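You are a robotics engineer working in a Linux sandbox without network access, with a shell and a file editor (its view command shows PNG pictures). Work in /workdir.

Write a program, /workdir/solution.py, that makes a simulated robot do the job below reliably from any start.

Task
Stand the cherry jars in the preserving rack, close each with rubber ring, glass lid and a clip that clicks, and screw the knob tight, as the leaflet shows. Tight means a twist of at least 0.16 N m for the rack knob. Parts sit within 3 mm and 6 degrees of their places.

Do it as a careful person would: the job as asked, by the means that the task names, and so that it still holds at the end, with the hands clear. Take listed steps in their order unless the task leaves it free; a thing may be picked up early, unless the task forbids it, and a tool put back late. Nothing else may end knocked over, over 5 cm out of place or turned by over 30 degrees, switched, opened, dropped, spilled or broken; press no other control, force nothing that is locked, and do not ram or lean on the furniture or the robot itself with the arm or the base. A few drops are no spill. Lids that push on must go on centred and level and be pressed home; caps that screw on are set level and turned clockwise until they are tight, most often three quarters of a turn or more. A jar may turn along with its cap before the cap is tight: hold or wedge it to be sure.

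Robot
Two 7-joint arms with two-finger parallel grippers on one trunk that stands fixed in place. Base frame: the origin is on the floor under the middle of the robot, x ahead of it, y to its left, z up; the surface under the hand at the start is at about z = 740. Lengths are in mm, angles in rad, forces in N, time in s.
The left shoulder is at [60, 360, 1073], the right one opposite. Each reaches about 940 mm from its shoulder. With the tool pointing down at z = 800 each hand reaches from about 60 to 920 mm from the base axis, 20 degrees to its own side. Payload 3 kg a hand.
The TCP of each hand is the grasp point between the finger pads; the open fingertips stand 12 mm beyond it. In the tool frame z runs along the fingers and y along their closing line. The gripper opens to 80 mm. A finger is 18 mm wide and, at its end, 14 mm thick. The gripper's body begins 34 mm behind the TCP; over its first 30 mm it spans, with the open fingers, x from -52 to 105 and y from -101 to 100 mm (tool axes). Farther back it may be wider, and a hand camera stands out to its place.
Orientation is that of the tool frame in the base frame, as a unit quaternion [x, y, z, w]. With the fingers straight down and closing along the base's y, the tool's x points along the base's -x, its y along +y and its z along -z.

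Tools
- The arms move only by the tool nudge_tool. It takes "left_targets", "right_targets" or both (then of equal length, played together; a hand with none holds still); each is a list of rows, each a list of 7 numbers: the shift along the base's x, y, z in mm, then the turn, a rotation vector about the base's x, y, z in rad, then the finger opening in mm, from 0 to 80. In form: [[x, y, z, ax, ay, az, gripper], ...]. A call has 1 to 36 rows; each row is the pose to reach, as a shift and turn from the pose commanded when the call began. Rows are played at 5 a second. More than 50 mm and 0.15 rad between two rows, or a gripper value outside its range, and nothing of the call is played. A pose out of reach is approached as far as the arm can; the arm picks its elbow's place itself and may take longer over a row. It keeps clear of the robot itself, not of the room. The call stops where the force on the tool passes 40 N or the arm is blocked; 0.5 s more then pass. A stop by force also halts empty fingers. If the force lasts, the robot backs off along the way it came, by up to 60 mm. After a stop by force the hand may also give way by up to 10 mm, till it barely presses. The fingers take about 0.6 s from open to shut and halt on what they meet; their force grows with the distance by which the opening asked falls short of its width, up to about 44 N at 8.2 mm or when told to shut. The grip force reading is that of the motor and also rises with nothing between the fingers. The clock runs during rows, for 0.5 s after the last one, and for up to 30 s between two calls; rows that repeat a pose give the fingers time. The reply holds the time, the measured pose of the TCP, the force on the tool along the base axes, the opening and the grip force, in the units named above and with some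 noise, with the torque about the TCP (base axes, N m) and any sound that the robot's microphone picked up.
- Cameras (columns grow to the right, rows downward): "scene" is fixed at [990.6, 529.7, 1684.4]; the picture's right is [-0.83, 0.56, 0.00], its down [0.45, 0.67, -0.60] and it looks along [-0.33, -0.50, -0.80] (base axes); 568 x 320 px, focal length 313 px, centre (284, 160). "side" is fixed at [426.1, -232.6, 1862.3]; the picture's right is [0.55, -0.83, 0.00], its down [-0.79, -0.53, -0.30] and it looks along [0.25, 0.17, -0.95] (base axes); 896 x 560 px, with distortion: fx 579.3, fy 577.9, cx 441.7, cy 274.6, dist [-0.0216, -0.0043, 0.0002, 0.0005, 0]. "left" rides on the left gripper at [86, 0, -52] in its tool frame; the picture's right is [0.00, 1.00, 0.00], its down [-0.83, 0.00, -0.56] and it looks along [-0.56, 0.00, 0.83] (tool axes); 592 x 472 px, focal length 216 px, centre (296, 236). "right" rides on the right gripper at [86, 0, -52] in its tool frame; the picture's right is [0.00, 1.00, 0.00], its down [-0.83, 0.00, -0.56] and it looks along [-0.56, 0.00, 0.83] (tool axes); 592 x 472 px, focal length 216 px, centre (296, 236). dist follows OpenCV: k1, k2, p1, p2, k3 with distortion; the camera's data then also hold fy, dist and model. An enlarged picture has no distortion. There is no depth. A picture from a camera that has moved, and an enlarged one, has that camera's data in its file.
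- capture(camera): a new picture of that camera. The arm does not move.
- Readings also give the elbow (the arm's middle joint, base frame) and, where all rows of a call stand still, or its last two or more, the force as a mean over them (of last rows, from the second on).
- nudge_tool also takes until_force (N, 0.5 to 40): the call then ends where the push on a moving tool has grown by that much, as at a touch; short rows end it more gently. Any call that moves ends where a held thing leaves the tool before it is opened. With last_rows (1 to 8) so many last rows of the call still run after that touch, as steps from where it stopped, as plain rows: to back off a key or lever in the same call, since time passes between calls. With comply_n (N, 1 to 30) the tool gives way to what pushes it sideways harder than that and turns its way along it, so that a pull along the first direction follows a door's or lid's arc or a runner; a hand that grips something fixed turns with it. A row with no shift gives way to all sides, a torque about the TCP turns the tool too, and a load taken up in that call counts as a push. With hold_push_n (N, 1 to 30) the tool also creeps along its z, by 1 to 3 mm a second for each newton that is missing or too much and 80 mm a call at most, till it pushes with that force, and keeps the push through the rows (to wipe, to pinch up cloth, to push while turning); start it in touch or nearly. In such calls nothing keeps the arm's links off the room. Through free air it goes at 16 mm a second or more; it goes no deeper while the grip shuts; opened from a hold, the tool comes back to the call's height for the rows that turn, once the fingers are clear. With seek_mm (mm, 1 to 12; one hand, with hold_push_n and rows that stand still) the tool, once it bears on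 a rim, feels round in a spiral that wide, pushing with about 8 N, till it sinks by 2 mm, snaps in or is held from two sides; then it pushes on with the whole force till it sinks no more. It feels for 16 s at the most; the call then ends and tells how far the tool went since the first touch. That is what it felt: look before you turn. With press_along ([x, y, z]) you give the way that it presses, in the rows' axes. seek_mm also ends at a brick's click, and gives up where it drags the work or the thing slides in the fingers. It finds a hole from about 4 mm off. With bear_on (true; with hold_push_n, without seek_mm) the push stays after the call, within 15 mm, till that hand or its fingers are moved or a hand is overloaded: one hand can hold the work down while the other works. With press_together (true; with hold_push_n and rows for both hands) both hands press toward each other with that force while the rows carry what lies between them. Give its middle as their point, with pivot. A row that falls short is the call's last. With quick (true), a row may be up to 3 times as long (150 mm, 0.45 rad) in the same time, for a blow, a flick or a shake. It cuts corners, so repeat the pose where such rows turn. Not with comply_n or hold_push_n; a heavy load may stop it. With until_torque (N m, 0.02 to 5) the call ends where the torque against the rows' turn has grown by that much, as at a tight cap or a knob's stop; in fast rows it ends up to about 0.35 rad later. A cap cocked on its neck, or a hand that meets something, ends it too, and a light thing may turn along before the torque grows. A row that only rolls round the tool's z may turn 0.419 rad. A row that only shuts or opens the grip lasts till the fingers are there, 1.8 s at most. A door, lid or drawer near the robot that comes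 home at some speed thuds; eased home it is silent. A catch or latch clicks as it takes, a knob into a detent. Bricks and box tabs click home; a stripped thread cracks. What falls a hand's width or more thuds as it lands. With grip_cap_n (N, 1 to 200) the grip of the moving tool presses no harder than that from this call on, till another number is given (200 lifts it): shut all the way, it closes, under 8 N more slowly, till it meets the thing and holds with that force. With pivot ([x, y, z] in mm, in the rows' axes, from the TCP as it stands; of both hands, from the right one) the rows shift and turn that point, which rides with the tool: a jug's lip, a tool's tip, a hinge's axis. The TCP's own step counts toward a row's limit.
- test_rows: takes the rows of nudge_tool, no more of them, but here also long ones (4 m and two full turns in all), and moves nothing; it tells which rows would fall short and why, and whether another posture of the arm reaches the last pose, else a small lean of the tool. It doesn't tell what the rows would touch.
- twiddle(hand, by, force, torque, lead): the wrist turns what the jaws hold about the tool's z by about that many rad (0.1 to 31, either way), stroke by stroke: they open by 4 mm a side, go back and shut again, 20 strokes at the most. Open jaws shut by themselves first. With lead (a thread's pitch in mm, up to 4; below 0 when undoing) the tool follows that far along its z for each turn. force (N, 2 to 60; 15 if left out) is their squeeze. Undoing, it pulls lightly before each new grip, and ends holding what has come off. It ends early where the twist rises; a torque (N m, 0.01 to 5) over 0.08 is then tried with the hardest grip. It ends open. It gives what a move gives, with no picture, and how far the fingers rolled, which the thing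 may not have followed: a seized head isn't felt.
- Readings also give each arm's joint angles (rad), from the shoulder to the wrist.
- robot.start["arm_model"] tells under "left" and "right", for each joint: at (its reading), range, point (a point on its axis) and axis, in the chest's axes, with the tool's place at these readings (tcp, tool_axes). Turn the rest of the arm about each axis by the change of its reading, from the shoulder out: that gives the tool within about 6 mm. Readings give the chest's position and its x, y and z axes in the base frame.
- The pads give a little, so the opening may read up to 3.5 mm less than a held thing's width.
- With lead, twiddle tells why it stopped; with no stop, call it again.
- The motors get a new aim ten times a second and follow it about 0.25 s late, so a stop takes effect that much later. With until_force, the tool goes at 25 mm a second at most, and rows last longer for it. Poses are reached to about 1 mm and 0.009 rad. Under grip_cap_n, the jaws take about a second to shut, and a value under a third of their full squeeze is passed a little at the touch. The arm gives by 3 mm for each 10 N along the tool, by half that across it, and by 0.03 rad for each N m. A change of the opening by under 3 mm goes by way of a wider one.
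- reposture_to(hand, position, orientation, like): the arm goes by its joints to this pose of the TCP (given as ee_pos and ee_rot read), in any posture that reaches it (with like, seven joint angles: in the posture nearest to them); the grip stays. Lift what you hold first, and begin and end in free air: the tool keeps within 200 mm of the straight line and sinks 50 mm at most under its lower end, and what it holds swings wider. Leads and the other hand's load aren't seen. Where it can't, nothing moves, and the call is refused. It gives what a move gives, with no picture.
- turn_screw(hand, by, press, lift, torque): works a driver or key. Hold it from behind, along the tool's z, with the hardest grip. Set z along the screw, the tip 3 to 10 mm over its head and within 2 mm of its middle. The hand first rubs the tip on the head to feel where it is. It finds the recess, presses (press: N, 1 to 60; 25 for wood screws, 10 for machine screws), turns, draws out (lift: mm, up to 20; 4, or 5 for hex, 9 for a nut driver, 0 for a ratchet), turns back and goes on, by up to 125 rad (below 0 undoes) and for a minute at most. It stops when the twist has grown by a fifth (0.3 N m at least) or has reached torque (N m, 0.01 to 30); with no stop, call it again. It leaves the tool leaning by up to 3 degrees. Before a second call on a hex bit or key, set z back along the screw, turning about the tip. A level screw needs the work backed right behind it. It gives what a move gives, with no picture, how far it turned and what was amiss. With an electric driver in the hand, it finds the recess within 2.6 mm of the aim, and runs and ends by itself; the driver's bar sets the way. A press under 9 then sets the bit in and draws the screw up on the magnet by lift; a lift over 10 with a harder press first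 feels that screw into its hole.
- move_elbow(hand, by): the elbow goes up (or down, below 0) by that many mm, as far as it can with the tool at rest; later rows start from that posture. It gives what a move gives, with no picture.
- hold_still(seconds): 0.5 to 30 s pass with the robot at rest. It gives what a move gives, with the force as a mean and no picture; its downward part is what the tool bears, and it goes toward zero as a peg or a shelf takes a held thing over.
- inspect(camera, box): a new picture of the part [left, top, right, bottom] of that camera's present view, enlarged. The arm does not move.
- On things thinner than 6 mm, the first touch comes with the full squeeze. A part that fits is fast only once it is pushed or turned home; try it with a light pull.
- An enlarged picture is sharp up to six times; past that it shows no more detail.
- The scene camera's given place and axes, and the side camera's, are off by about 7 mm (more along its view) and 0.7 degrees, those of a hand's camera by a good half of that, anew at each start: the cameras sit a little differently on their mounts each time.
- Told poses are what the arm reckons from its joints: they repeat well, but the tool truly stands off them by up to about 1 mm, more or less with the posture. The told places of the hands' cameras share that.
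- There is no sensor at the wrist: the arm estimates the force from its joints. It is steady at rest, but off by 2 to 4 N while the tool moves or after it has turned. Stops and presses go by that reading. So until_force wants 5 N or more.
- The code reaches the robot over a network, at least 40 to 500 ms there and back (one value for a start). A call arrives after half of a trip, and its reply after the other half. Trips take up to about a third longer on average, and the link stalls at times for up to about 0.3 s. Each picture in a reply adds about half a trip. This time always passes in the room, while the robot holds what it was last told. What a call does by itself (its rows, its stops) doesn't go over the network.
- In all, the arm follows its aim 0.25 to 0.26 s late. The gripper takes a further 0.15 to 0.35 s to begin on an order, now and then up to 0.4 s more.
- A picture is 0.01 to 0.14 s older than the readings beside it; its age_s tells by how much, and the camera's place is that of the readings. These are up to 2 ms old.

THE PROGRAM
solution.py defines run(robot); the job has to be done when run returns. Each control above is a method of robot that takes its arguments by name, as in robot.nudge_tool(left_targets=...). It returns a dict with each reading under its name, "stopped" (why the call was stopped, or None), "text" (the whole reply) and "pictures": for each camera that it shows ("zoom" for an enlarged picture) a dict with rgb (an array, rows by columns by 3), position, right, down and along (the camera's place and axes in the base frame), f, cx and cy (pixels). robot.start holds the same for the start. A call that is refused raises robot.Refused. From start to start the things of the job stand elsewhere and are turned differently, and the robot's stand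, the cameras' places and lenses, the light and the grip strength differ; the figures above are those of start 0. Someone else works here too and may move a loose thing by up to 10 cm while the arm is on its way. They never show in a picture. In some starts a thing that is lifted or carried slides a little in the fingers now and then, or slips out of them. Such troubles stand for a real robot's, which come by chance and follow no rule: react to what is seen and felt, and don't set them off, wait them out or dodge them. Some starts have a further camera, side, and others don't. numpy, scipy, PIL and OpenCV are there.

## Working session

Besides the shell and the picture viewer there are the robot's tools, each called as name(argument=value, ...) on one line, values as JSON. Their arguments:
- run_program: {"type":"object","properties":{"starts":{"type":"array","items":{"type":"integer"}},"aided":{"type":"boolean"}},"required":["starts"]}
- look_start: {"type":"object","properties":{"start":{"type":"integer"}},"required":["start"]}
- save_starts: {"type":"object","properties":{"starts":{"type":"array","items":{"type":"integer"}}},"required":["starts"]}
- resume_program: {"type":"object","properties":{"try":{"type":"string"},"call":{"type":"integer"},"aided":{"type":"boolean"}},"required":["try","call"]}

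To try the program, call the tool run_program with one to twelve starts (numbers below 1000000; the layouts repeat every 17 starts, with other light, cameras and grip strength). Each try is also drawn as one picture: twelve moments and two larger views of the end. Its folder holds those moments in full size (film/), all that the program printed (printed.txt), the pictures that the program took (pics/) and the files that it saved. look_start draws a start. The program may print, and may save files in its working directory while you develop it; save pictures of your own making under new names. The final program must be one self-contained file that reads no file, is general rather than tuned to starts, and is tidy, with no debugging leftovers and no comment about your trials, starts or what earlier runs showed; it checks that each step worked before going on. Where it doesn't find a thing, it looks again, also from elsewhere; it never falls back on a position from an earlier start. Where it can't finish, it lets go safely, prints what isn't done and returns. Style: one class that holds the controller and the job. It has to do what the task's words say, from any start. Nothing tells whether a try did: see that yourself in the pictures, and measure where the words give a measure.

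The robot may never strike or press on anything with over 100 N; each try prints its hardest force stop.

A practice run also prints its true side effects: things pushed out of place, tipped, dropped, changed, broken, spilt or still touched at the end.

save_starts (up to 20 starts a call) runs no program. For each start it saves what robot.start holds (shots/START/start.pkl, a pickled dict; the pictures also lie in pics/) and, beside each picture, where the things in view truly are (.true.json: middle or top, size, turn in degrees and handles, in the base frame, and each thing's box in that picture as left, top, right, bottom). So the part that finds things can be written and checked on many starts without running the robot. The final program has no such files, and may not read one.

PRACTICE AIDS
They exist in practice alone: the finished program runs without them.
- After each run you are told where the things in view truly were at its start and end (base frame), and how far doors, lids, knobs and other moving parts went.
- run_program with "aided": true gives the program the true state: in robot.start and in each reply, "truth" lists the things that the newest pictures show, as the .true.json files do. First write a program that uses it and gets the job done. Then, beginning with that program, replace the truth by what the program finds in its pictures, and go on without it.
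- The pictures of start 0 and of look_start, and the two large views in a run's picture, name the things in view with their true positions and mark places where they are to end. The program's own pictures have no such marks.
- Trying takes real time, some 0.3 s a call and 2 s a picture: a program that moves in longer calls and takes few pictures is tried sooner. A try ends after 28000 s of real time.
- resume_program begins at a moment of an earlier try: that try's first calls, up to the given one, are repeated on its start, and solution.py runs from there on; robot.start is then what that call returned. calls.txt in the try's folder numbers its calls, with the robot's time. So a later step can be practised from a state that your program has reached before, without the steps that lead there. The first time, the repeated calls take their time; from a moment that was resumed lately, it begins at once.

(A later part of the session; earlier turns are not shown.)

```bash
        for hand, other in itertools.permutations(SIDES):
            for (seat, seat_effort), (i, (effort, grasp)) in itertools.product(seats[hand].items(), parts[hand].items()):
                # What only this hand can do comes first, and far seats before the near ones that would hide them.
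                cost = effort + 0.3 * seat_effort + 60 * (seat in seats[other]) + 30 * (i in parts[other]) + 15 * (hand != self.hand)
                choices.append((cost - 0.3 * self.seat_pose(kind, seat)[0, 3], hand, self.loose[kind][i], grasp, seat))
        return min(choices, key=lambda choice: choice[0])[1:] if choices else None

    def free_spots(self, kind, origin):
        """Free places on the table for a part, the nearest first."""
        spots = moved(self.table, patch(*zip(-TABLE_HALF + 110, TABLE_HALF - 110), 0, 15))
        pillars, rim = self.pillars(origin), circle(PARTS[kind].radius, 0, 24)
        room = 12 if kind == 'rack' else 35
        for spot in sorted(spots, key=lambda spot: norm(spot[:2] - origin[:2, 3])):
            if self.gap(np.vstack([rim + spot, spot]) - (0, 0, 100), pillars) > room and self.leaflet_gap(rim + spot) > room:
                yield spot

    def settings(self, hand, kind, held, spot, origin):
        """The ways (effort, tool pose) to stand a part that is held like this on a spot."""
        turns = [yaw_of(origin)] if kind == 'rack' else np.radians(range(0, 360, 20))
        tools = [upright(*spot, turn) @ inv(held) for turn in turns]
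        return self.ranked(hand, tools, PARTS[kind].opening, self.pillars(origin))

    def plan_fetch(self, kind, places, suits):
        """The best (hand, part, grasp, tool pose at the end) to bring a part to a spot that suits."""
        ways = [(effort, hand, place, grasp) for hand in SIDES for place in places
                for effort, grasp in self.grasps(hand, kind, place, any_way=True)[:2]]
        for _, hand, place, grasp in sorted(ways, key=lambda way: way[0]):
            held = inv(grasp) @ place
            for spot in self.free_spots(kind, place):
                for effort, tool in self.settings(hand, kind, held, spot, place)[:3]:
                    if effort < 25 + 100 * tilt_of(grasp) and suits(tool @ held):
                        return hand, place, grasp, tool
        raise RuntimeError(f'no {kind} is where a hand can take it' if places else f'no loose {kind} is in sight')

    # ------------------------------------------------------------------ handling

    def pick(self, hand, kind, place, grasp):
        """Looks at a part from just above it, grips it and checks the grip."""
        part = PARTS[kind]
        over = part.height - part.tips + 14
        self.use(hand)
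        self.opening[hand] = part.opening
        self.travel(grasp)
        self.go(raised(grasp, over), guard=10)
        view = self.look_at(kind, place, 16)
        match, found = fit([view], OUTLINES[kind], place, (12, 12, 1, 0, 0, {'clip': 0.25, 'knob': 0.4, 'rack': 0.05}.get(kind, 0)))
        if match < 0.3 or colour_share(view, kind, found) < 0.25:
            raise RuntimeError(f'the {kind} is not where it was seen')
        found[2, 3] = place[2, 3]
        place[:] = toward_tab(view, found) if kind == 'ring' else found
        ways = self.grasps(hand, kind, place, any_way=True)
        likeness = lambda tool: norm(turn_of(inv(grasp) @ tool)) + 3 * abs(tilt_of(tool) - tilt_of(grasp))
        if not ways:
            raise RuntimeError(f'there is no room to grip the {kind}')
        grasp = min((tool for _, tool in ways), key=likeness)
        self.go(raised(grasp, over))
        self.go(raised(grasp, over - 11))
        self.go(grasp, 5, guard=9)
        self.grip(0, part.force)
        if abs(self.width() - part.width) > 3:
            raise RuntimeError(f'the fingers did not close on the {kind}')
        # The fingers have centred the part between them; from here on its x lies along their closing line.
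        held = inv(self.tool()) @ upright(*place[:3, 3], yaw_of(self.tool()) + np.pi / 2)
        held[1, 3] = 0
        self.load = Record(kind=kind, place=held)
        if kind != 'rack':
            self.loose[kind] = [other for other in self.loose[kind] if other is not place]

    def check_load(self):
        if self.width() < PARTS[self.load.kind].width - 5:
            kind, self.load = self.load.kind, None
            raise RuntimeError(f'the {kind} has left the fingers')

    def measure_load(self):
        """Finds how the part sits in the fingers now."""
        self.check_load()
        kind = self.load.kind
        view = self.look_at(kind, self.tool() @ self.load.place, 8)
        place, pivot = view.tool @ self.load.place, (0, 0, PARTS[kind].pads)
        kept = fit([view], OUTLINES[kind], place, (0.5, 1.2, 0.5, 0.01, 0.005, 0.02), pivot)
        slid = fit([view], OUTLINES[kind], place, (0.5, 8, 8, 0.3, 0.005, 0.02), pivot)
        if kind in ('ring', 'lid', 'clip'):
            self.load.place = inv(view.tool) @ (slid if slid[0] > kept[0] + 0.08 else kept)[1]

    def holding(self, place, yaw):
        """The tool's pose that has its load level at a place, the closing line turned to yaw."""
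        return upright(*place[:3, 3], yaw + np.pi / 2) @ inv(self.load.place)

    def release(self):
        kind, self.load = self.load.kind, None
        self.grip(min(self.width() + 10, PARTS[kind].opening) if kind != 'clip' else PARTS[kind].opening)

    def set_down(self, tool):
        """Stands the load on the table and returns its pose there."""
        kind, spot, yaw = self.load.kind, tool @ self.load.place, yaw_of(tool)
        spot[2, 3] = TABLE
        if kind == 'rack':
            self.go(raised(self.tool(), 10), 4)
            self.go(raised(self.holding(spot, yaw), 10), 12, guard=15)
        else:
            self.travel(tool)
            self.measure_load()
            self.go(raised(self.holding(spot, yaw), 15), guard=10)
        self.check_load()
        self.move(raised(self.holding(spot, yaw), -3), 2, guard=16 if kind == 'rack' else 6)
        place = self.tool() @ self.load.place
        self.release()
        self.rise()
        return upright(*place[:2, 3], TABLE, yaw_of(place))

    def fetch(self, kind, places, suits):
        """Brings a part to a spot that suits, and returns its pose there."""
        hand, place, grasp, tool = self.plan_fetch(kind, places, suits)
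        self.pick(hand, kind, place, grasp)
        turn = yaw_of(place) - yaw_of(self.tool() @ self.load.place)
        return self.set_down(tool) @ upright(0, 0, 0, turn)

    def find_seat(self, kind, seat):
        """Measures the seat under the load, by the rack or by what is already there."""
        below = STEPS[STEPS.index(kind) - 1] if kind in ('ring', 'lid', 'clip') else 'rack'
        place = self.rack if below == 'rack' else self.seat_pose(below, seat)
        if kind == 'knob':
            view = self.look(moved(place, box((-25, 25), (-25, 25), (125, 150))))
            hide_gripper(view)
        else:
            view = self.look_at(below, place, 14) if kind != 'jar' else self.look(moved(self.seat_pose(kind, seat), circle(85, 0)))
            hide_gripper(view)
        hide(view, hull_of(kind) * [1.05, 1.05, 1], view.tool @ self.load.place)
        match, found = fit([view], OUTLINES['stud' if kind == 'knob' else below], place, (9, 9, 1, 0, 0, 0.05 * (kind == 'jar')))
        if match < 0.3:
            raise RuntimeError(f'the seat for the {kind} is not where it was seen')
        self.rack = found @ inv(place) @ self.rack
        self.rack[2, 3] = TABLE

    def put_on(self, kind, seat):
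        """Lowers the load onto its seat, once the camera has shown where both are, and checks how deep it went."""
        part = PARTS[kind]
        ways = self.fittings(self.hand, kind, seat)
        if not ways:
            raise RuntimeError(f'the seat for the {kind} is out of reach')
        yaw = yaw_of(ways[0][1])
        at = lambda height: raised(self.holding(self.seat_pose(kind, seat), yaw), height - part.seated)
        self.travel(at(part.rim + 40))
        self.check_load()
        for _ in range(3):
            self.go(at(part.rim + (25 if kind == 'knob' else 50)), guard=10)
            self.measure_load()
            self.find_seat(kind, seat)
            self.go(at(part.rim + 14), guard=10)
            self.go(at(part.rim + 5), guard=10)
            self.check_load()
            self.move(at(part.seated - 3), 2.5, guard=20 if kind == 'clip' else 7)
            height = (self.tool() @ self.load.place)[2, 3] - TABLE
            if kind == 'knob' and height < part.rim + 0.5:
                return
            if kind != 'knob' and height < (part.seated + part.rim) / 2 and (kind != 'clip' or 'heard' in self.reading['text']):
                return
            self.go(raised(self.tool(), 15))
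        raise RuntimeError(f'the {kind} does not go onto its seat')

    def screw_tight(self):
        for _ in range(7):
            self.reading = self.robot.twiddle(hand=self.hand, by=31, force=15, torque=0.3, lead=1.25)
            self.load, self.aim[self.hand], self.opening[self.hand] = None, self.tool(), max(self.width(), 48)
            if 'torque asked' in (self.reading['stopped'] or ''):
                return
        raise RuntimeError('the knob does not get tight')

    def check_seated(self, kind, seat):
        part, place = PARTS[kind], upright(*self.seat_pose(kind, seat)[:3, 3], yaw_of(self.tool()) + np.pi / 2)
        self.go(raised(self.aim[self.hand], part.height - part.tips + 18), 20)
        view = self.look_at(kind, place, 10)
        match, found = fit([view], OUTLINES[kind], place, (4, 4, 3, 0, 0, {'clip': 0.1, 'knob': 0.4}.get(kind, 0)))
        if match < 0.25:
            raise RuntimeError(f'the {kind} does not sit in its place')

    # ------------------------------------------------------------------ the steps

    def in_reach(self, rack):
        """Whether some hand can work at each seat of a rack that stands there."""
        return all(any(ways and ways[0][0] < 45 for ways in (self.fittings(hand, kind, seat, rack) for hand in SIDES))
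                   for kind in ('jar', 'clip', 'knob') for seat in self.open_seats(kind))

    def advance(self, kind):
        """Fits one more part of a kind, or brings the rack or a part to where that can be done."""
        if not any(self.layers) and not self.in_reach(self.rack):
            self.rack = self.fetch('rack', [self.rack], self.in_reach)
            return
        choice = self.plan(kind)
        if choice is None:
            hands = [hand for hand in SIDES if any(self.fittings(hand, kind, seat) for seat in self.open_seats(kind))]
            suits = lambda place: any(effort < 20 for hand in hands for effort, _ in self.grasps(hand, kind, place))
            place = self.fetch(kind, self.loose[kind], suits)
            self.loose[kind].append(place)
            return
        hand, place, grasp, seat = choice
        self.pick(hand, kind, place, grasp)
        self.put_on(kind, seat)
        if kind == 'knob':
            self.screw_tight()
        else:
            self.release()
        self.check_seated(kind, seat)
        if kind == 'knob':
            self.tight = True
        else:
            self.layers[seat] += 1

    def free_hand(self):
        """Stands what the hand holds on the table, or else opens it, and lifts it clear."""
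        if self.load and self.load.kind != 'rack':
            kind, origin = self.load.kind, self.tool() @ self.load.place
            self.rise()
            for spot in self.free_spots(kind, pose((0, 0, 0)) @ origin @ pose((6, 21, 0))):
                ways = self.settings(self.hand, kind, self.load.place, spot, upright(*spot))
                if ways and ways[0][0] < 25 + 100 * tilt_of(self.tool()):
                    self.set_down(ways[0][1])
                    return
        self.load = None
        if self.opening[self.hand] == 0:
            self.grip(min(80, max(self.width() + 8, 30)))
        self.rise()

    def run(self):
        for self.hand in SIDES:
            self.go(raised(self.tool(), 1150 - self.tool()[2, 3]))
            self.park()
        setbacks, surveyed, trouble = 0, False, None
        for hand in SIDES:
            self.use(hand)
            self.calibrate()
        while setbacks <= 8 and not self.tight:
            try:
                if not surveyed:
                    self.free_hand()
                    self.survey(setbacks)
                    surveyed = True
                self.advance(STEPS[min(self.layers)])
            except RuntimeError as error:
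                setbacks, surveyed, trouble = setbacks + 1, False, error
                self.note(error)
        self.free_hand()
        self.go(raised(self.aim[self.hand], 40))
        self.park()
        if not self.tight:
            print('Not done:', ', '.join(f'{len(self.open_seats(kind))} x {kind}' for kind in STEPS if self.open_seats(kind)), f'({trouble})')

    def note(self, error):
        pass


def run(robot):
    Canner(robot).run()
E
cat > hooks.py <<'E'


# ======================================================================= development hooks
import pickle, time, traceback
np.set_printoptions(suppress=True, precision=2, linewidth=250)
_LOG = open('log.txt', 'w'); _REC = []; _S = Record(n=0, pic=0, job=None, truth=None, last={})
def _p(*a): print(*a, file=_LOG, flush=True)
def _f(m): return f"{m[:3, 3].round(1)} y{math.degrees(yaw_of(m)):.1f} t{math.degrees(tilt_of(m)):.1f}"
class _Robot:
    def __init__(s, r): s.r = r; s.start = r.start; s.Refused = r.Refused
    def __getattr__(s, name):
        def call(**kw):
            r = getattr(s.r, name)(**kw); _S.n += 1
            if r.get('truth'): _S.truth = r['truth']
            if name in ('capture', 'inspect'): _S.pic = _S.n
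            else:
                h = _S.job.hand
                extra = [l for l in r['text'].split('\n') if not l.startswith(('left_', 'right_', 'chest', 't:', 'truth', 'stopped')) and l]
                _p('   ', _S.n, name[:5], r['t'], h[0], r[h + '_ee_pos'], 'F', r[h + '_contact_force'], 'w', r[h + '_grip_width'], r[h + '_gripper_force'], r['stopped'] or '', *[e[:150] for e in extra])
            return r
        return call
_fit0, _look0, _share0 = fit, Canner.look, colour_share
def _look(self, points=None):
    v = _look0(self, points); v.n = _S.pic; v.hand = self.hand; v.truth = _S.truth; _S.truth = None
    _REC.append(dict(what='look', n=v.n, hand=self.hand, f=v.f, centre=v.centre, tool=v.tool, camera=v.camera, opening=v.opening, wood=self.wood[self.hand], truth=v.truth, stack=list(_STACK),
                     load=self.load and (self.load.kind, self.load.place.copy()), layers=list(self.layers), png=cv2.imencode('.jpg', v.rgb, [1, 97, cv2.IMWRITE_JPEG_SAMPLING_FACTOR, cv2.IMWRITE_JPEG_SAMPLING_FACTOR_444])[1].tobytes()))
    return v
Canner.look = _look
def fit(views, outline, place, spread, *a, **k):
    q, P = _fit0(views, outline, place, spread, *a, **k); d = inv(place) @ P
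    _REC.append(dict(what='fit', n=[v.n for v in views], outline=outline.__name__, place=place.copy(), spread=spread, args=a, q=q, found=P.copy(), stack=list(_STACK), clear=[np.packbits(v.clear > .5) for v in views] and None))
    _p('  fit', _STACK[-1], outline.__name__, [v.n for v in views], f'q{q:.2f}', _f(P), 'd', d[:3, 3], np.degrees(turn_of(d)))
    return q, P
def colour_share(view, kind, place):
    c = _share0(view, kind, place); _p('  colour', kind, round(c, 2)); return c
_STACK = []
def _wrap(name):
    f = getattr(Canner, name)
    def g(self, *a, **k):
        _STACK.append(name); _p(name, *[_f(x) if isinstance(x, np.ndarray) and x.shape == (4, 4) else x for x in a if isinstance(x, (str, int, np.ndarray))])
        try: r = f(self, *a, **k)
        finally: _STACK.pop()
        if name == 'survey':
            _p('  table', _f(self.table), 'leaflet', _f(self.leaflet), 'rack', _f(self.rack))
            for kind, l in self.loose.items(): _p('  ', kind, *map(_f, l))
        if name == 'pick' and EXTRA:
            _STACK.append('gripped'); self.look_at(self.load.kind, self.tool() @ self.load.place, 8); _STACK.pop()
        return r
    setattr(Canner, name, g)
EXTRA = True
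for _n in ('calibrate', 'survey', 'pick', 'measure_load', 'set_down', 'fetch', 'find_seat', 'put_on', 'screw_tight', 'check_seated', 'free_hand'): _wrap(_n)
Canner.note = lambda self, e: _p('SETBACK', _S.n, e)
def run(robot):
    t = time.time(); _S.job = Canner(_Robot(robot))
    try: _S.job.run()
    except BaseException: _p('CRASH', traceback.format_exc()); print('CRASH'); raise
    finally:
        _p('END', _S.job.layers, _S.job.tight, 'calls', _S.n, 'sim', _S.job.reading['t'], 'real', round(time.time() - t)); pickle.dump(_REC, open('rec.pkl', 'wb'))
E
cat > t7.py <<'E'
# offline check of survey + planner on the saved survey pictures
import pickle, json, sys, time, numpy as np
from core import *
import core
np.set_printoptions(suppress=True, precision=1, linewidth=220)
mounts=pickle.load(open('mounts.pkl','rb'))
from tv import MOUNT
f=lambda m: f"({m[0,3]:.0f},{m[1,3]:.0f},{m[2,3]:.0f} y{np.degrees(yaw_of(m)):.0f} t{np.degrees(tilt_of(m)):.0f})"
for s in map(int,sys.argv[1:]):
    pics=[p for p in pickle.load(open(f'/workdir/runs/009_start{s}/pics.pkl','rb')) if p['tag']=='wide']
    start=pickle.load(open(f'/workdir/shots/{s}/start.pkl','rb'))
    it=iter(pics)
    R=Record(start=start,capture=lambda camera: {'pictures':{camera:next(it)}})
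    J=Canner(R); J.told_mount={h:MOUNT for h in SIDES}; J.mount={h:mounts[s,h] for h in SIDES}; J.hand='left'
    J.travel=lambda t: None
    t=time.time(); J.survey()
    T=json.load(open(f'/workdir/runs/009_start{s}/truth.json'))[0]
    print(s,'table',J.table[:2,3]-TABLE_HALF,'rack',f(J.rack),T['centre'],(T['yaw']+45)%90-45,{k:len(v) for k,v in J.loose.items()},'knob',f(J.loose['knob'][0]),'rings',[p[2,3] for p in J.loose['ring']],round(time.time()-t,1))
    log=[]
    def pick(hand,kind,place,grasp):
        J.hand=hand; J.reading=dict(J.reading); J.tool=lambda h=None: grasp
        J.load=Record(kind=kind,place=inv(grasp)@upright(*place[:3,3],yaw_of(grasp)+np.pi/2))
        if kind!='rack': J.loose[kind]=[o for o in J.loose[kind] if o is not place]
        log.append(f'{hand[0]}:{kind}'); J.g=grasp
    def set_down(tool):
        P=tool@J.load.place; log[-1]+=f'[{f(J.g)}->{f(tool)}]'; J.load=None; return upright(*P[:2,3],TABLE,yaw_of(P))
    J.pick=pick; J.set_down=set_down; J.put_on=lambda k,seat: log.append(str(seat)); J.release=J.screw_tight=lambda: setattr(J,'load',None); J.check_seated=lambda k,s: None
    t=time.time()
    try:
        for _ in range(40):
            if J.tight: break
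            J.advance(STEPS[min(J.layers)])
    except RuntimeError as e: log.append('FAIL '+str(e))
    print('   ',' '.join(log),round(time.time()-t,1))
E
python3 t7.py 1 2 3 5 6 8 9 10 13 14 15 16
```

```text
/dev/vda        252G  2.0G   80G   3% /
1 table [ 473. -695.] rack (806,-68,740 y23 t0) [804.0, -71.0, 813.0] 23.0 {'jar': 4, 'ring': 4, 'lid': 4, 'clip': 4, 'knob': 1} knob (806,-404,740 y-0 t0) rings [np.float64(756.0), np.float64(756.0), np.float64(756.0), np.float64(756.0)] 5.8Traceback (most recent call last):
  File "/workdir/dev/t7.py", line 32, in <module>
    J.advance(STEPS[min(J.layers)])
    ~~~~~~~~~^^^^^^^^^^^^^^^^^^^^^^
  File "/workdir/dev/core.py", line 892, in advance
    self.rack = self.fetch('rack', [self.rack], self.in_reach)
                ~~~~~~~~~~^^^^^^^^^^^^^^^^^^^^^^^^^^^^^^^^^^^^
  File "/workdir/dev/core.py", line 818, in fetch
    hand, place, grasp, tool = self.plan_fetch(kind, places, suits)
                               ~~~~~~~~~~~~~~~^^^^^^^^^^^^^^^^^^^^^
  File "/workdir/dev/core.py", line 736, in plan_fetch
    if effort < 25 + 100 * tilt_of(grasp) and suits(tool @ held):
                                              ~~~~~^^^^^^^^^^^^^
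  File "/workdir/dev/core.py", line 886, in in_reach
    return all(any(ways and ways[0][0] < 45 for ways in (self.fittings(hand, kind, seat, rack) for hand in SIDES))
               for kind in ('jar', 'clip', 'knob') for seat in self.open_seats(kind))
  File "/workdir/dev/core.py", line 886, in <genexpr>
    return all(any(ways and ways[0][0] < 45 for ways in (self.fittings(hand, kind, seat, rack) for hand in SIDES))
               ~~~^^^^^^^^^^^^^^^^^^^^^^^^^^^^^^^^^^^^^^^^^^^^^^^^^^^^^^^^^^^^^^^^^^^^^^^^^^^^^^^^^^^^^^^^^^^^^^^^
  File "/workdir/dev/core.py", line 886, in <genexpr>
    return all(any(ways and ways[0][0] < 45 for ways in (self.fittings(hand, kind, seat, rack) for hand in SIDES))
                                                        ^^^^^^^^^^^^^^^^^^^^^^^^^^^^^^^^^^^^^^^^^^^^^^^^^^^^^^^^^
  File "/workdir/dev/core.py", line 886, in <genexpr>
    return all(any(ways and ways[0][0] < 45 for ways in (self.fittings(hand, kind, seat, rack) for hand in SIDES))
                                                         ~~~~~~~~~~~~~^^^^^^^^^^^^^^^^^^^^^^^^
  File "/workdir/dev/core.py", line 692, in fittings
    place = self.seat_pose(kind, seat, rack)
  File "/workdir/dev/core.py", line 629, in seat_pose
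    return rack @ pose((0, 0, PARTS[kind].seated) + (0 if kind == 'knob' else SEATS[seat]))
                       ~~~~~~~~~~~~~~~~~~~~~~~~~~~^~~~~~~~~~~~~~~~~~~~~~~~~~~~~~~~~~~~~~~~
TypeError: can only concatenate tuple (not "int") to tuple
```

```bash
cd /workdir; ls; wc -l dev/*.py; sed -n 1,330p dev/core.py
```

```text
dev
pics
runs
shots
solution.py
start0
    55 dev/base.py
    75 dev/cal.py
   958 dev/core.py
    39 dev/e1.py
    25 dev/e2.py
    60 dev/e3.py
    32 dev/e4.py
    40 dev/e5.py
    68 dev/e6.py
    22 dev/e7.py
    53 dev/geo.py
    58 dev/hooks.py
    18 dev/m1.py
    23 dev/m2.py
    18 dev/m3.py
    21 dev/m4.py
    15 dev/mont.py
    11 dev/pk.py
    16 dev/t1.py
    24 dev/t2.py
    24 dev/t3.py
    25 dev/t4.py
    27 dev/t5.py
     9 dev/t6.py
    34 dev/t7.py
    19 dev/tv.py
    28 dev/v0.py
   338 dev/v1.py
  2135 total
"""Stands four cherry jars in the preserving rack, closes them and screws the knob tight.

Lengths are in mm and angles in rad. A pose is a 4 x 4 matrix. A part's own frame has its origin
under the middle of its foot and z up; a clip's x runs along it, a ring's x toward its tab.
"""
import itertools
import math
from types import SimpleNamespace as Record

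import cv2
import numpy as np
from numpy.linalg import inv, norm
from scipy.ndimage import gaussian_filter1d
from scipy.spatial.transform import Rotation

TABLE = 740.0
TABLE_HALF = np.array([359.0, 649.0])
RAILS = 16.0                      # height of the rails on which the rings lie
CLEAR = TABLE + 165               # nothing but the leaflet stands this high
SIDES = {'left': 1, 'right': -1}
STATIONS = ((540, 430), (680, 230), (520, 40))
STEPS = ('jar', 'ring', 'lid', 'clip', 'knob')
FAINT = 0.03                      # contrast per pixel of an edge that counts half

# tips and pads: heights above the part's foot of the fingertips and of the pads' bearing, in the grip
# seated: height of its foot above the table when in place; rim: height of the edge that it must pass on the way
PARTS = {
    'jar': Record(radius=28, height=81, tips=46, pads=55, width=51, opening=70, force=30, seated=4, rim=17),
    'ring': Record(radius=28, height=3, tips=-1, pads=1.5, width=54.5, opening=61, force=15, seated=76, rim=85),
    'lid': Record(radius=28, height=12, tips=2, pads=7, width=55, opening=70, force=20, seated=79, rim=85),
    'clip': Record(radius=33, height=43, tips=32.5, pads=38, width=13.5, opening=28, force=40, seated=64.5, rim=91),
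    'knob': Record(radius=17, height=43, tips=19, pads=28, width=32.5, opening=52, force=30, seated=134.5, rim=147),
    'rack': Record(radius=100, height=147, tips=112, pads=122, width=9, opening=40, force=40),
}


# ---------------------------------------------------------------------------------------- poses

def pose(position=(0, 0, 0), turn=(0, 0, 0)):
    matrix = np.eye(4)
    matrix[:3, :3] = Rotation.from_rotvec(turn).as_matrix()
    matrix[:3, 3] = position
    return matrix


def upright(x, y, z, yaw=0.0):
    return pose((x, y, z), (0, 0, yaw))


def hand_pose(x, y, z, yaw=0.0, pitch=0.0):
    """The tool pointing down; a pitch below 0 leans it back toward its camera."""
    return upright(x, y, z, yaw) @ pose(turn=(0, np.pi + pitch, 0))


def raised(matrix, by):
    return pose((0, 0, by)) @ matrix


def moved(matrix, points):
    return np.asarray(points, float) @ matrix[:3, :3].T + matrix[:3, 3]


def turn_of(matrix):
    return Rotation.from_matrix(matrix[:3, :3]).as_rotvec()


def yaw_of(matrix):
    return math.atan2(-matrix[0, 1], matrix[1, 1])


def tilt_of(matrix):
    return math.acos(min(1.0, abs(matrix[2, 2])))


def apart(a, b):
    return norm(a[:2, 3] - b[:2, 3])


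def between(a, b, share):
    """A pose on the way from a to b. The yaw never passes the back, where the wrist has its stop."""
    first, last = (upright(*matrix[:3, 3], yaw_of(matrix)) for matrix in (a, b))
    lean = inv(first) @ a
    frame = upright(*(a[:3, 3] + share * (b[:3, 3] - a[:3, 3])), yaw_of(a) + share * (yaw_of(b) - yaw_of(a)))
    return frame @ pose(turn=share * turn_of(inv(last) @ b @ inv(lean))) @ lean


def changed(place, change, pivot):
    return place @ pose(pivot + change[:3], change[3:]) @ pose(-pivot)


# ---------------------------------------------------------------------------------------- shapes

def box(x, y, z):
    return np.array(list(itertools.product(x, y, z)), float)


def circle(radius, z, corners=48):
    angle = (np.arange(corners) + 0.5) * 2 * np.pi / corners
    return np.stack([radius * np.cos(angle), radius * np.sin(angle), np.full(corners, z)], 1)


def band(inner, outer, z):
    """Points that fill a flat ring."""
    points = patch((-outer, outer), (-outer, outer), z)
    radius = norm(points[:, :2], axis=1)
    return points[(radius >= inner) & (radius <= outer)]


def patch(x, y, z, step=1.5):
    """Points that fill a flat rectangle."""
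    return box(np.arange(x[0], x[1] + 0.1, step), np.arange(y[0], y[1] + 0.1, step), [z])


def frame(half, z):
    """Points along the sides of a rectangle."""
    points = patch((-half[0], half[0]), (-half[1], half[1]), z, 6)
    return points[(np.abs(points[:, :2]) > half - 20).any(1)]


def hull_of(kind):
    part = PARTS[kind]
    if kind == 'clip':
        return box((-33, -11, 11, 33), (-6, 6), (0, part.height))
    if kind == 'knob':
        return np.vstack([circle(9, 0, 16), circle(part.radius, 20, 16), circle(part.radius, part.height, 16)])
    return np.vstack([circle(part.radius, 0, 16), circle(part.radius, part.height, 16)])


def finger_points(opening):
    depths = np.vstack([box((-9, 9), (0, 7, 15), (-5, 12)), box((-10, 10), (14, 28), [-22])])
    return np.vstack([(depths + [0, opening / 2, 0]) * [1, side, 1] for side in (-1, 1)])


SEATS = circle(65, 0, 4)
LEAFLET = np.vstack([box((-3, 208), (-216, 216), [0]), box([102], (-216, 216), [294])])
LEAFLET_SLOPE = 0.36
HAND_BODY = np.vstack([patch((-21, 21), (-101, 102), -34, 10.5), patch((-52, -28), (-16, 16), -48, 8), patch((68, 105), (-24, 24), -42, 12),
                       box((-30, 30), (-101, 101), [-90]), *[circle(55, z, 16) for z in (-110, -190, -260)]])


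# An outline is a list of edge points with their directions, in the part's frame, as seen from an eye.

def line(a, b):
    a, b = np.array(a, float), np.array(b, float)
    count = max(1, round(norm(b - a)))
    share = (np.arange(count)[:, None] + 0.5) / count
    return np.hstack([a + share * (b - a), np.tile((b - a) / norm(b - a), (count, 1))])


def chain(corners):
    return np.vstack([line(a, b) for a, b in zip(corners, corners[1:])])


def loop(corners):
    return chain([*corners, corners[0]])


def arc(eye, radius, z, side=1):
    """The half of a circle that is near the eye (side 1) or far from it (side -1)."""
    edges = loop(circle(radius, z))
    return edges[side * edges[:, :2] @ eye[:2] >= 0.15 * radius * norm(eye[:2])]


def silhouette(eye, *rings):
    """The outline of the convex body around some points."""
    corners = np.vstack(rings)
    rays = corners - eye
    flat = Rotation.align_vectors([[0, 0, 1]], [rays.mean(0)])[0].apply(rays)
    return loop(corners[cv2.convexHull((flat[:, :2] / flat[:, 2:]).astype(np.float32), returnPoints=False)[:, 0]])


def finger_outline(eye, view):
    edges = []
    for side in (-1, 1):
        y = lambda depth: side * (view.opening / 2 + depth)
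        edges += [line((8.56, y(9.63), 8), (8.56, y(9.63), -3.8)), line((8.56, y(14.65), 7), (8.56, y(14.65), -3.8)),
                  line((7, y(3), 12), (7, y(12.6), 12)), line((-8.56, y(2.5), -4.84), (-8.56, y(8.1), -4.84))]
    return np.vstack(edges)


def jar_outline(eye, view):
    return np.vstack([silhouette(eye, circle(22.5, 3), circle(22.5, 65.5), circle(18, 69.5)),
                      silhouette(eye, circle(23, 0), circle(26, 3), circle(26, 66.5)),
                      silhouette(eye, circle(28, 66.5), circle(28, 72)),
                      silhouette(eye, circle(21.5, 72), circle(21.5, 78.5), circle(19.7, 81)),
                      arc(eye, 22.5, 65.5), loop(circle(18, 69.5)), loop(circle(18.5, 81))])


def ring_outline(eye, view):
    return np.vstack([silhouette(eye, circle(27.25, 0), circle(27.25, 3)), arc(eye, 22.15, 3), arc(eye, 22.15, 0, -1)])


def lid_outline(eye, view):
    return silhouette(eye, circle(28, 0), circle(28, 11), circle(27, 12))


def clip_outline(eye, view):
    half = [(7.5, 43), (7.5, 28.7), (14, 28.7), (30.6, 32.5), (30.6, 5), (33, 0)]
    shape = [(-x, z) for x, z in half[::-1]] + half
    return np.vstack([chain([(x, y, z) for x, z in shape]) for y in (-6, 6)]
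                     + [line((x, -6, z), (x, 6, z)) for x, z in shape if z > 30])


def knob_outline(eye, view):
    return np.vstack([silhouette(eye, circle(9.7, 14, 8), circle(17.25, 20.3, 8), circle(17.25, 37, 8), circle(12.4, 43, 8)),
                      loop(circle(12.4, 43, 8)), arc(eye, 9, 0)])


def stud_outline(eye, view):
    return np.vstack([silhouette(eye, circle(8, 130), circle(8, 134.5)), loop(circle(3, 147)),
                      silhouette(eye, circle(4, 134.5), circle(4, 146), circle(3, 147))])


def collar_outline(eye, view):
    return np.vstack([silhouette(eye, circle(30.2, 4), circle(30.2, 16.8)), arc(eye, 28.8, 16.8), arc(eye, 26.5, 4, -1)])


def rack_outline(eye, view):
    return np.vstack([silhouette(eye, circle(100, 0), circle(100, 4))]
                     + [collar_outline(eye - seat, view) + [*seat, 0, 0, 0] for seat in SEATS])


OUTLINES = {'jar': jar_outline, 'ring': ring_outline, 'lid': lid_outline, 'clip': clip_outline, 'knob': knob_outline,
            'rack': rack_outline, 'stud': stud_outline}


# A pattern is a colour, points that have it, points beside them that lack it, and the turns to try in degrees.

def clip_points(y):
    return [patch((-30, -9), y, 30), patch((9, 30), y, 30), patch((-6, 6), y, 42), patch((-30, -30), y, 14), patch((30, 30), y, 14)]


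def leaflet_points(y):
    return [patch((LEAFLET_SLOPE * z - 3, LEAFLET_SLOPE * z + 3), y, z, 3) for z in (20, 80, 140, 200)]


PATTERNS = {
    'table': ('wood', [frame(TABLE_HALF - 3, 0)], [frame(TABLE_HALF + 23, 0)], [0]),
    'leaflet': ('grey', leaflet_points((-205, 205)) + [patch((3, 12), (-205, 205), 0, 3)],
                leaflet_points((-260, -220)) + leaflet_points((220, 260)) + [patch((-12, -3), (-205, 205), 0, 3)], range(-20, 21, 2)),
    'rack': ('grey', [band(70, 98, 4)], [band(103, 120, 4)], [0]),
    'jar': ('cherry', [band(0, 21, z) for z in (10, 35, 60)], [band(32, 42, z) for z in (10, 60)], [0]),
    'ring': ('rubber', [band(22.5, 27, 2)], [band(0, 18, 2), band(31, 36, 2)], [0]),
    'lid': ('green', [band(0, 26, 8)], [band(32, 40, 8)], [0]),
    'clip': ('grey', clip_points((-3, 3)), clip_points((-16, -12)) + clip_points((12, 16))
             + [patch((-46, -40), (-6, 6), 30), patch((40, 46), (-6, 6), 30)], range(0, 180, 10)),
    'knob': ('brown', [band(0, 14, z) for z in (22, 38)], [band(23, 32, 30)], [0]),
}


# ---------------------------------------------------------------------------------------- pictures

def project(view, points, place=np.eye(4)):
    seen = moved(inv(view.camera) @ place, points)
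    return view.centre + view.f * seen[..., :2] / np.maximum(seen[..., 2:], 1.0)


def sample(image, pixels):
    return cv2.remap(image, np.clip(pixels, -9e3, 9e3).astype(np.float32), None, cv2.INTER_LINEAR)


def hide(view, points, place):
    """Marks the part of the picture that a convex body covers as not to be used."""
    corners = np.clip(project(view, points, place), -9e3, 9e3).astype(np.int32)
    cv2.fillConvexPoly(view.clear, cv2.convexHull(corners), 0.0)


def hide_gripper(view):
    hide(view, box((-22, 22), (-101, 101), (-60, -33)), view.tool)
    for side in (-1, 1):
        y = lambda *depths: [side * (view.opening / 2 + depth) for depth in depths]
        hide(view, box((-9, 9), y(0, 15.3), (-6, 12.5)), view.tool)
        hide(view, np.vstack([box((-10, 10), y(7, 18), [-4]), box((-10, 10), y(12, 29), (-34, -20))]), view.tool)


def chroma(rgb):
    logs = np.log(rgb.astype(np.float32) + 8)
    return logs[..., ::2] - logs[..., 1:2]


def develop(view, wood):
    """Adds what edges are found in, and how much each pixel looks like each material, given the table's colour."""
    r, g, b = cv2.split(view.rgb.astype(np.float32))
    light = (r + g + b) / 3
    channels = np.dstack([light, 2 * (r - math.exp(wood[0]) * g), 2 * (b - math.exp(wood[1]) * g)])
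    view.contrast = channels / (cv2.GaussianBlur(light, (0, 0), 12) + 30)[..., None]
    red, blue = cv2.split(chroma(cv2.GaussianBlur(view.rgb, (0, 0), 0.6)) - wood)
    ramp = lambda value, none, full: np.clip((value - none) / (full - none), 0, 1).astype(np.float32)
    view.colours = {
        'wood': ramp(np.abs(red), 0.16, 0.06) * ramp(np.abs(blue), 0.22, 0.1),
        'green': ramp(red + blue, -0.1, -0.28),
        'grey': ramp(blue - red, 0.02, 0.32) * ramp(red + blue, -0.25, -0.15) * ramp(red, 0.06, 0),
        'cherry': ramp(red + 2 * blue, 0.25, 0.6) * ramp(red, 0.05, 0.2) * ramp(blue, -0.05, 0.08) * ramp(g, 85, 55),
        'rubber': ramp(red, 0.25, 0.7) * ramp(r, 45, 90),
        'brown': ramp(red - 0.5 * blue, 0.1, 0.4) * ramp(red - 3 * blue, -0.1, 0.1) * ramp(red, 1.1, 0.8),
    }


def search(views, kind, low, high, count, foot=0.0):
    """The places (score, pose) in an area where the pictures best show a kind of thing."""
    colour, inside, outside, turns = PATTERNS[kind]
    inside, outside = np.vstack(inside), np.vstack(outside)
    points = np.vstack([inside, outside])
    weights = np.r_[np.full(len(inside), 1 / len(inside)), np.full(len(outside), -1 / len(outside))]
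    size = norm(points[:, :2], axis=1).max()
    cell = 3.0 if size < 150 else 6.0
    rim = int(size / cell) + 2
    x, y = np.meshgrid(*[np.arange(a - rim * cell, b + rim * cell, cell) for a, b in zip(low, high)], indexing='ij')
    scores = np.zeros((len(turns), *x.shape))
    for z in np.unique(points[:, 2]):
        spots, total, trust = np.dstack([x, y, np.full_like(x, TABLE + foot + z)]), 0.0, 1e-6
        for view in views:
            pixels, rays = project(view, spots), spots - view.camera[:3, 3]
            weight = sample(view.clear, pixels) * (rays[..., 2] / norm(rays, axis=2)) ** 4
            total, trust = total + weight * sample(view.colours[colour], pixels), trust + weight
        layer, level = (total / trust).astype(np.float32), points[:, 2] == z
        for score, turn in zip(scores, turns):
            cells = np.round(moved(upright(0, 0, 0, math.radians(turn)), points[level])[:, :2] / cell).astype(int) + rim
            kernel = np.zeros((2 * rim + 1,) * 2, np.float32)
            np.add.at(kernel, tuple(cells.T), weights[level])
            score += cv2.filter2D(layer, -1, kernel)
    x, y, score, best = (values[rim:-rim, rim:-rim] for values in (x, y, scores.max(0), scores.argmax(0)))
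    found = []
    while len(found) < count and score.max() > 0.15:
        at = np.unravel_index(score.argmax(), score.shape)
        found.append((float(score[at]), upright(x[at], y[at], TABLE + foot, math.radians(turns[best[at]]))))
        score[np.hypot(x - x[at], y - y[at]) < max(45, 0.8 * size)] = 0
    return found
```

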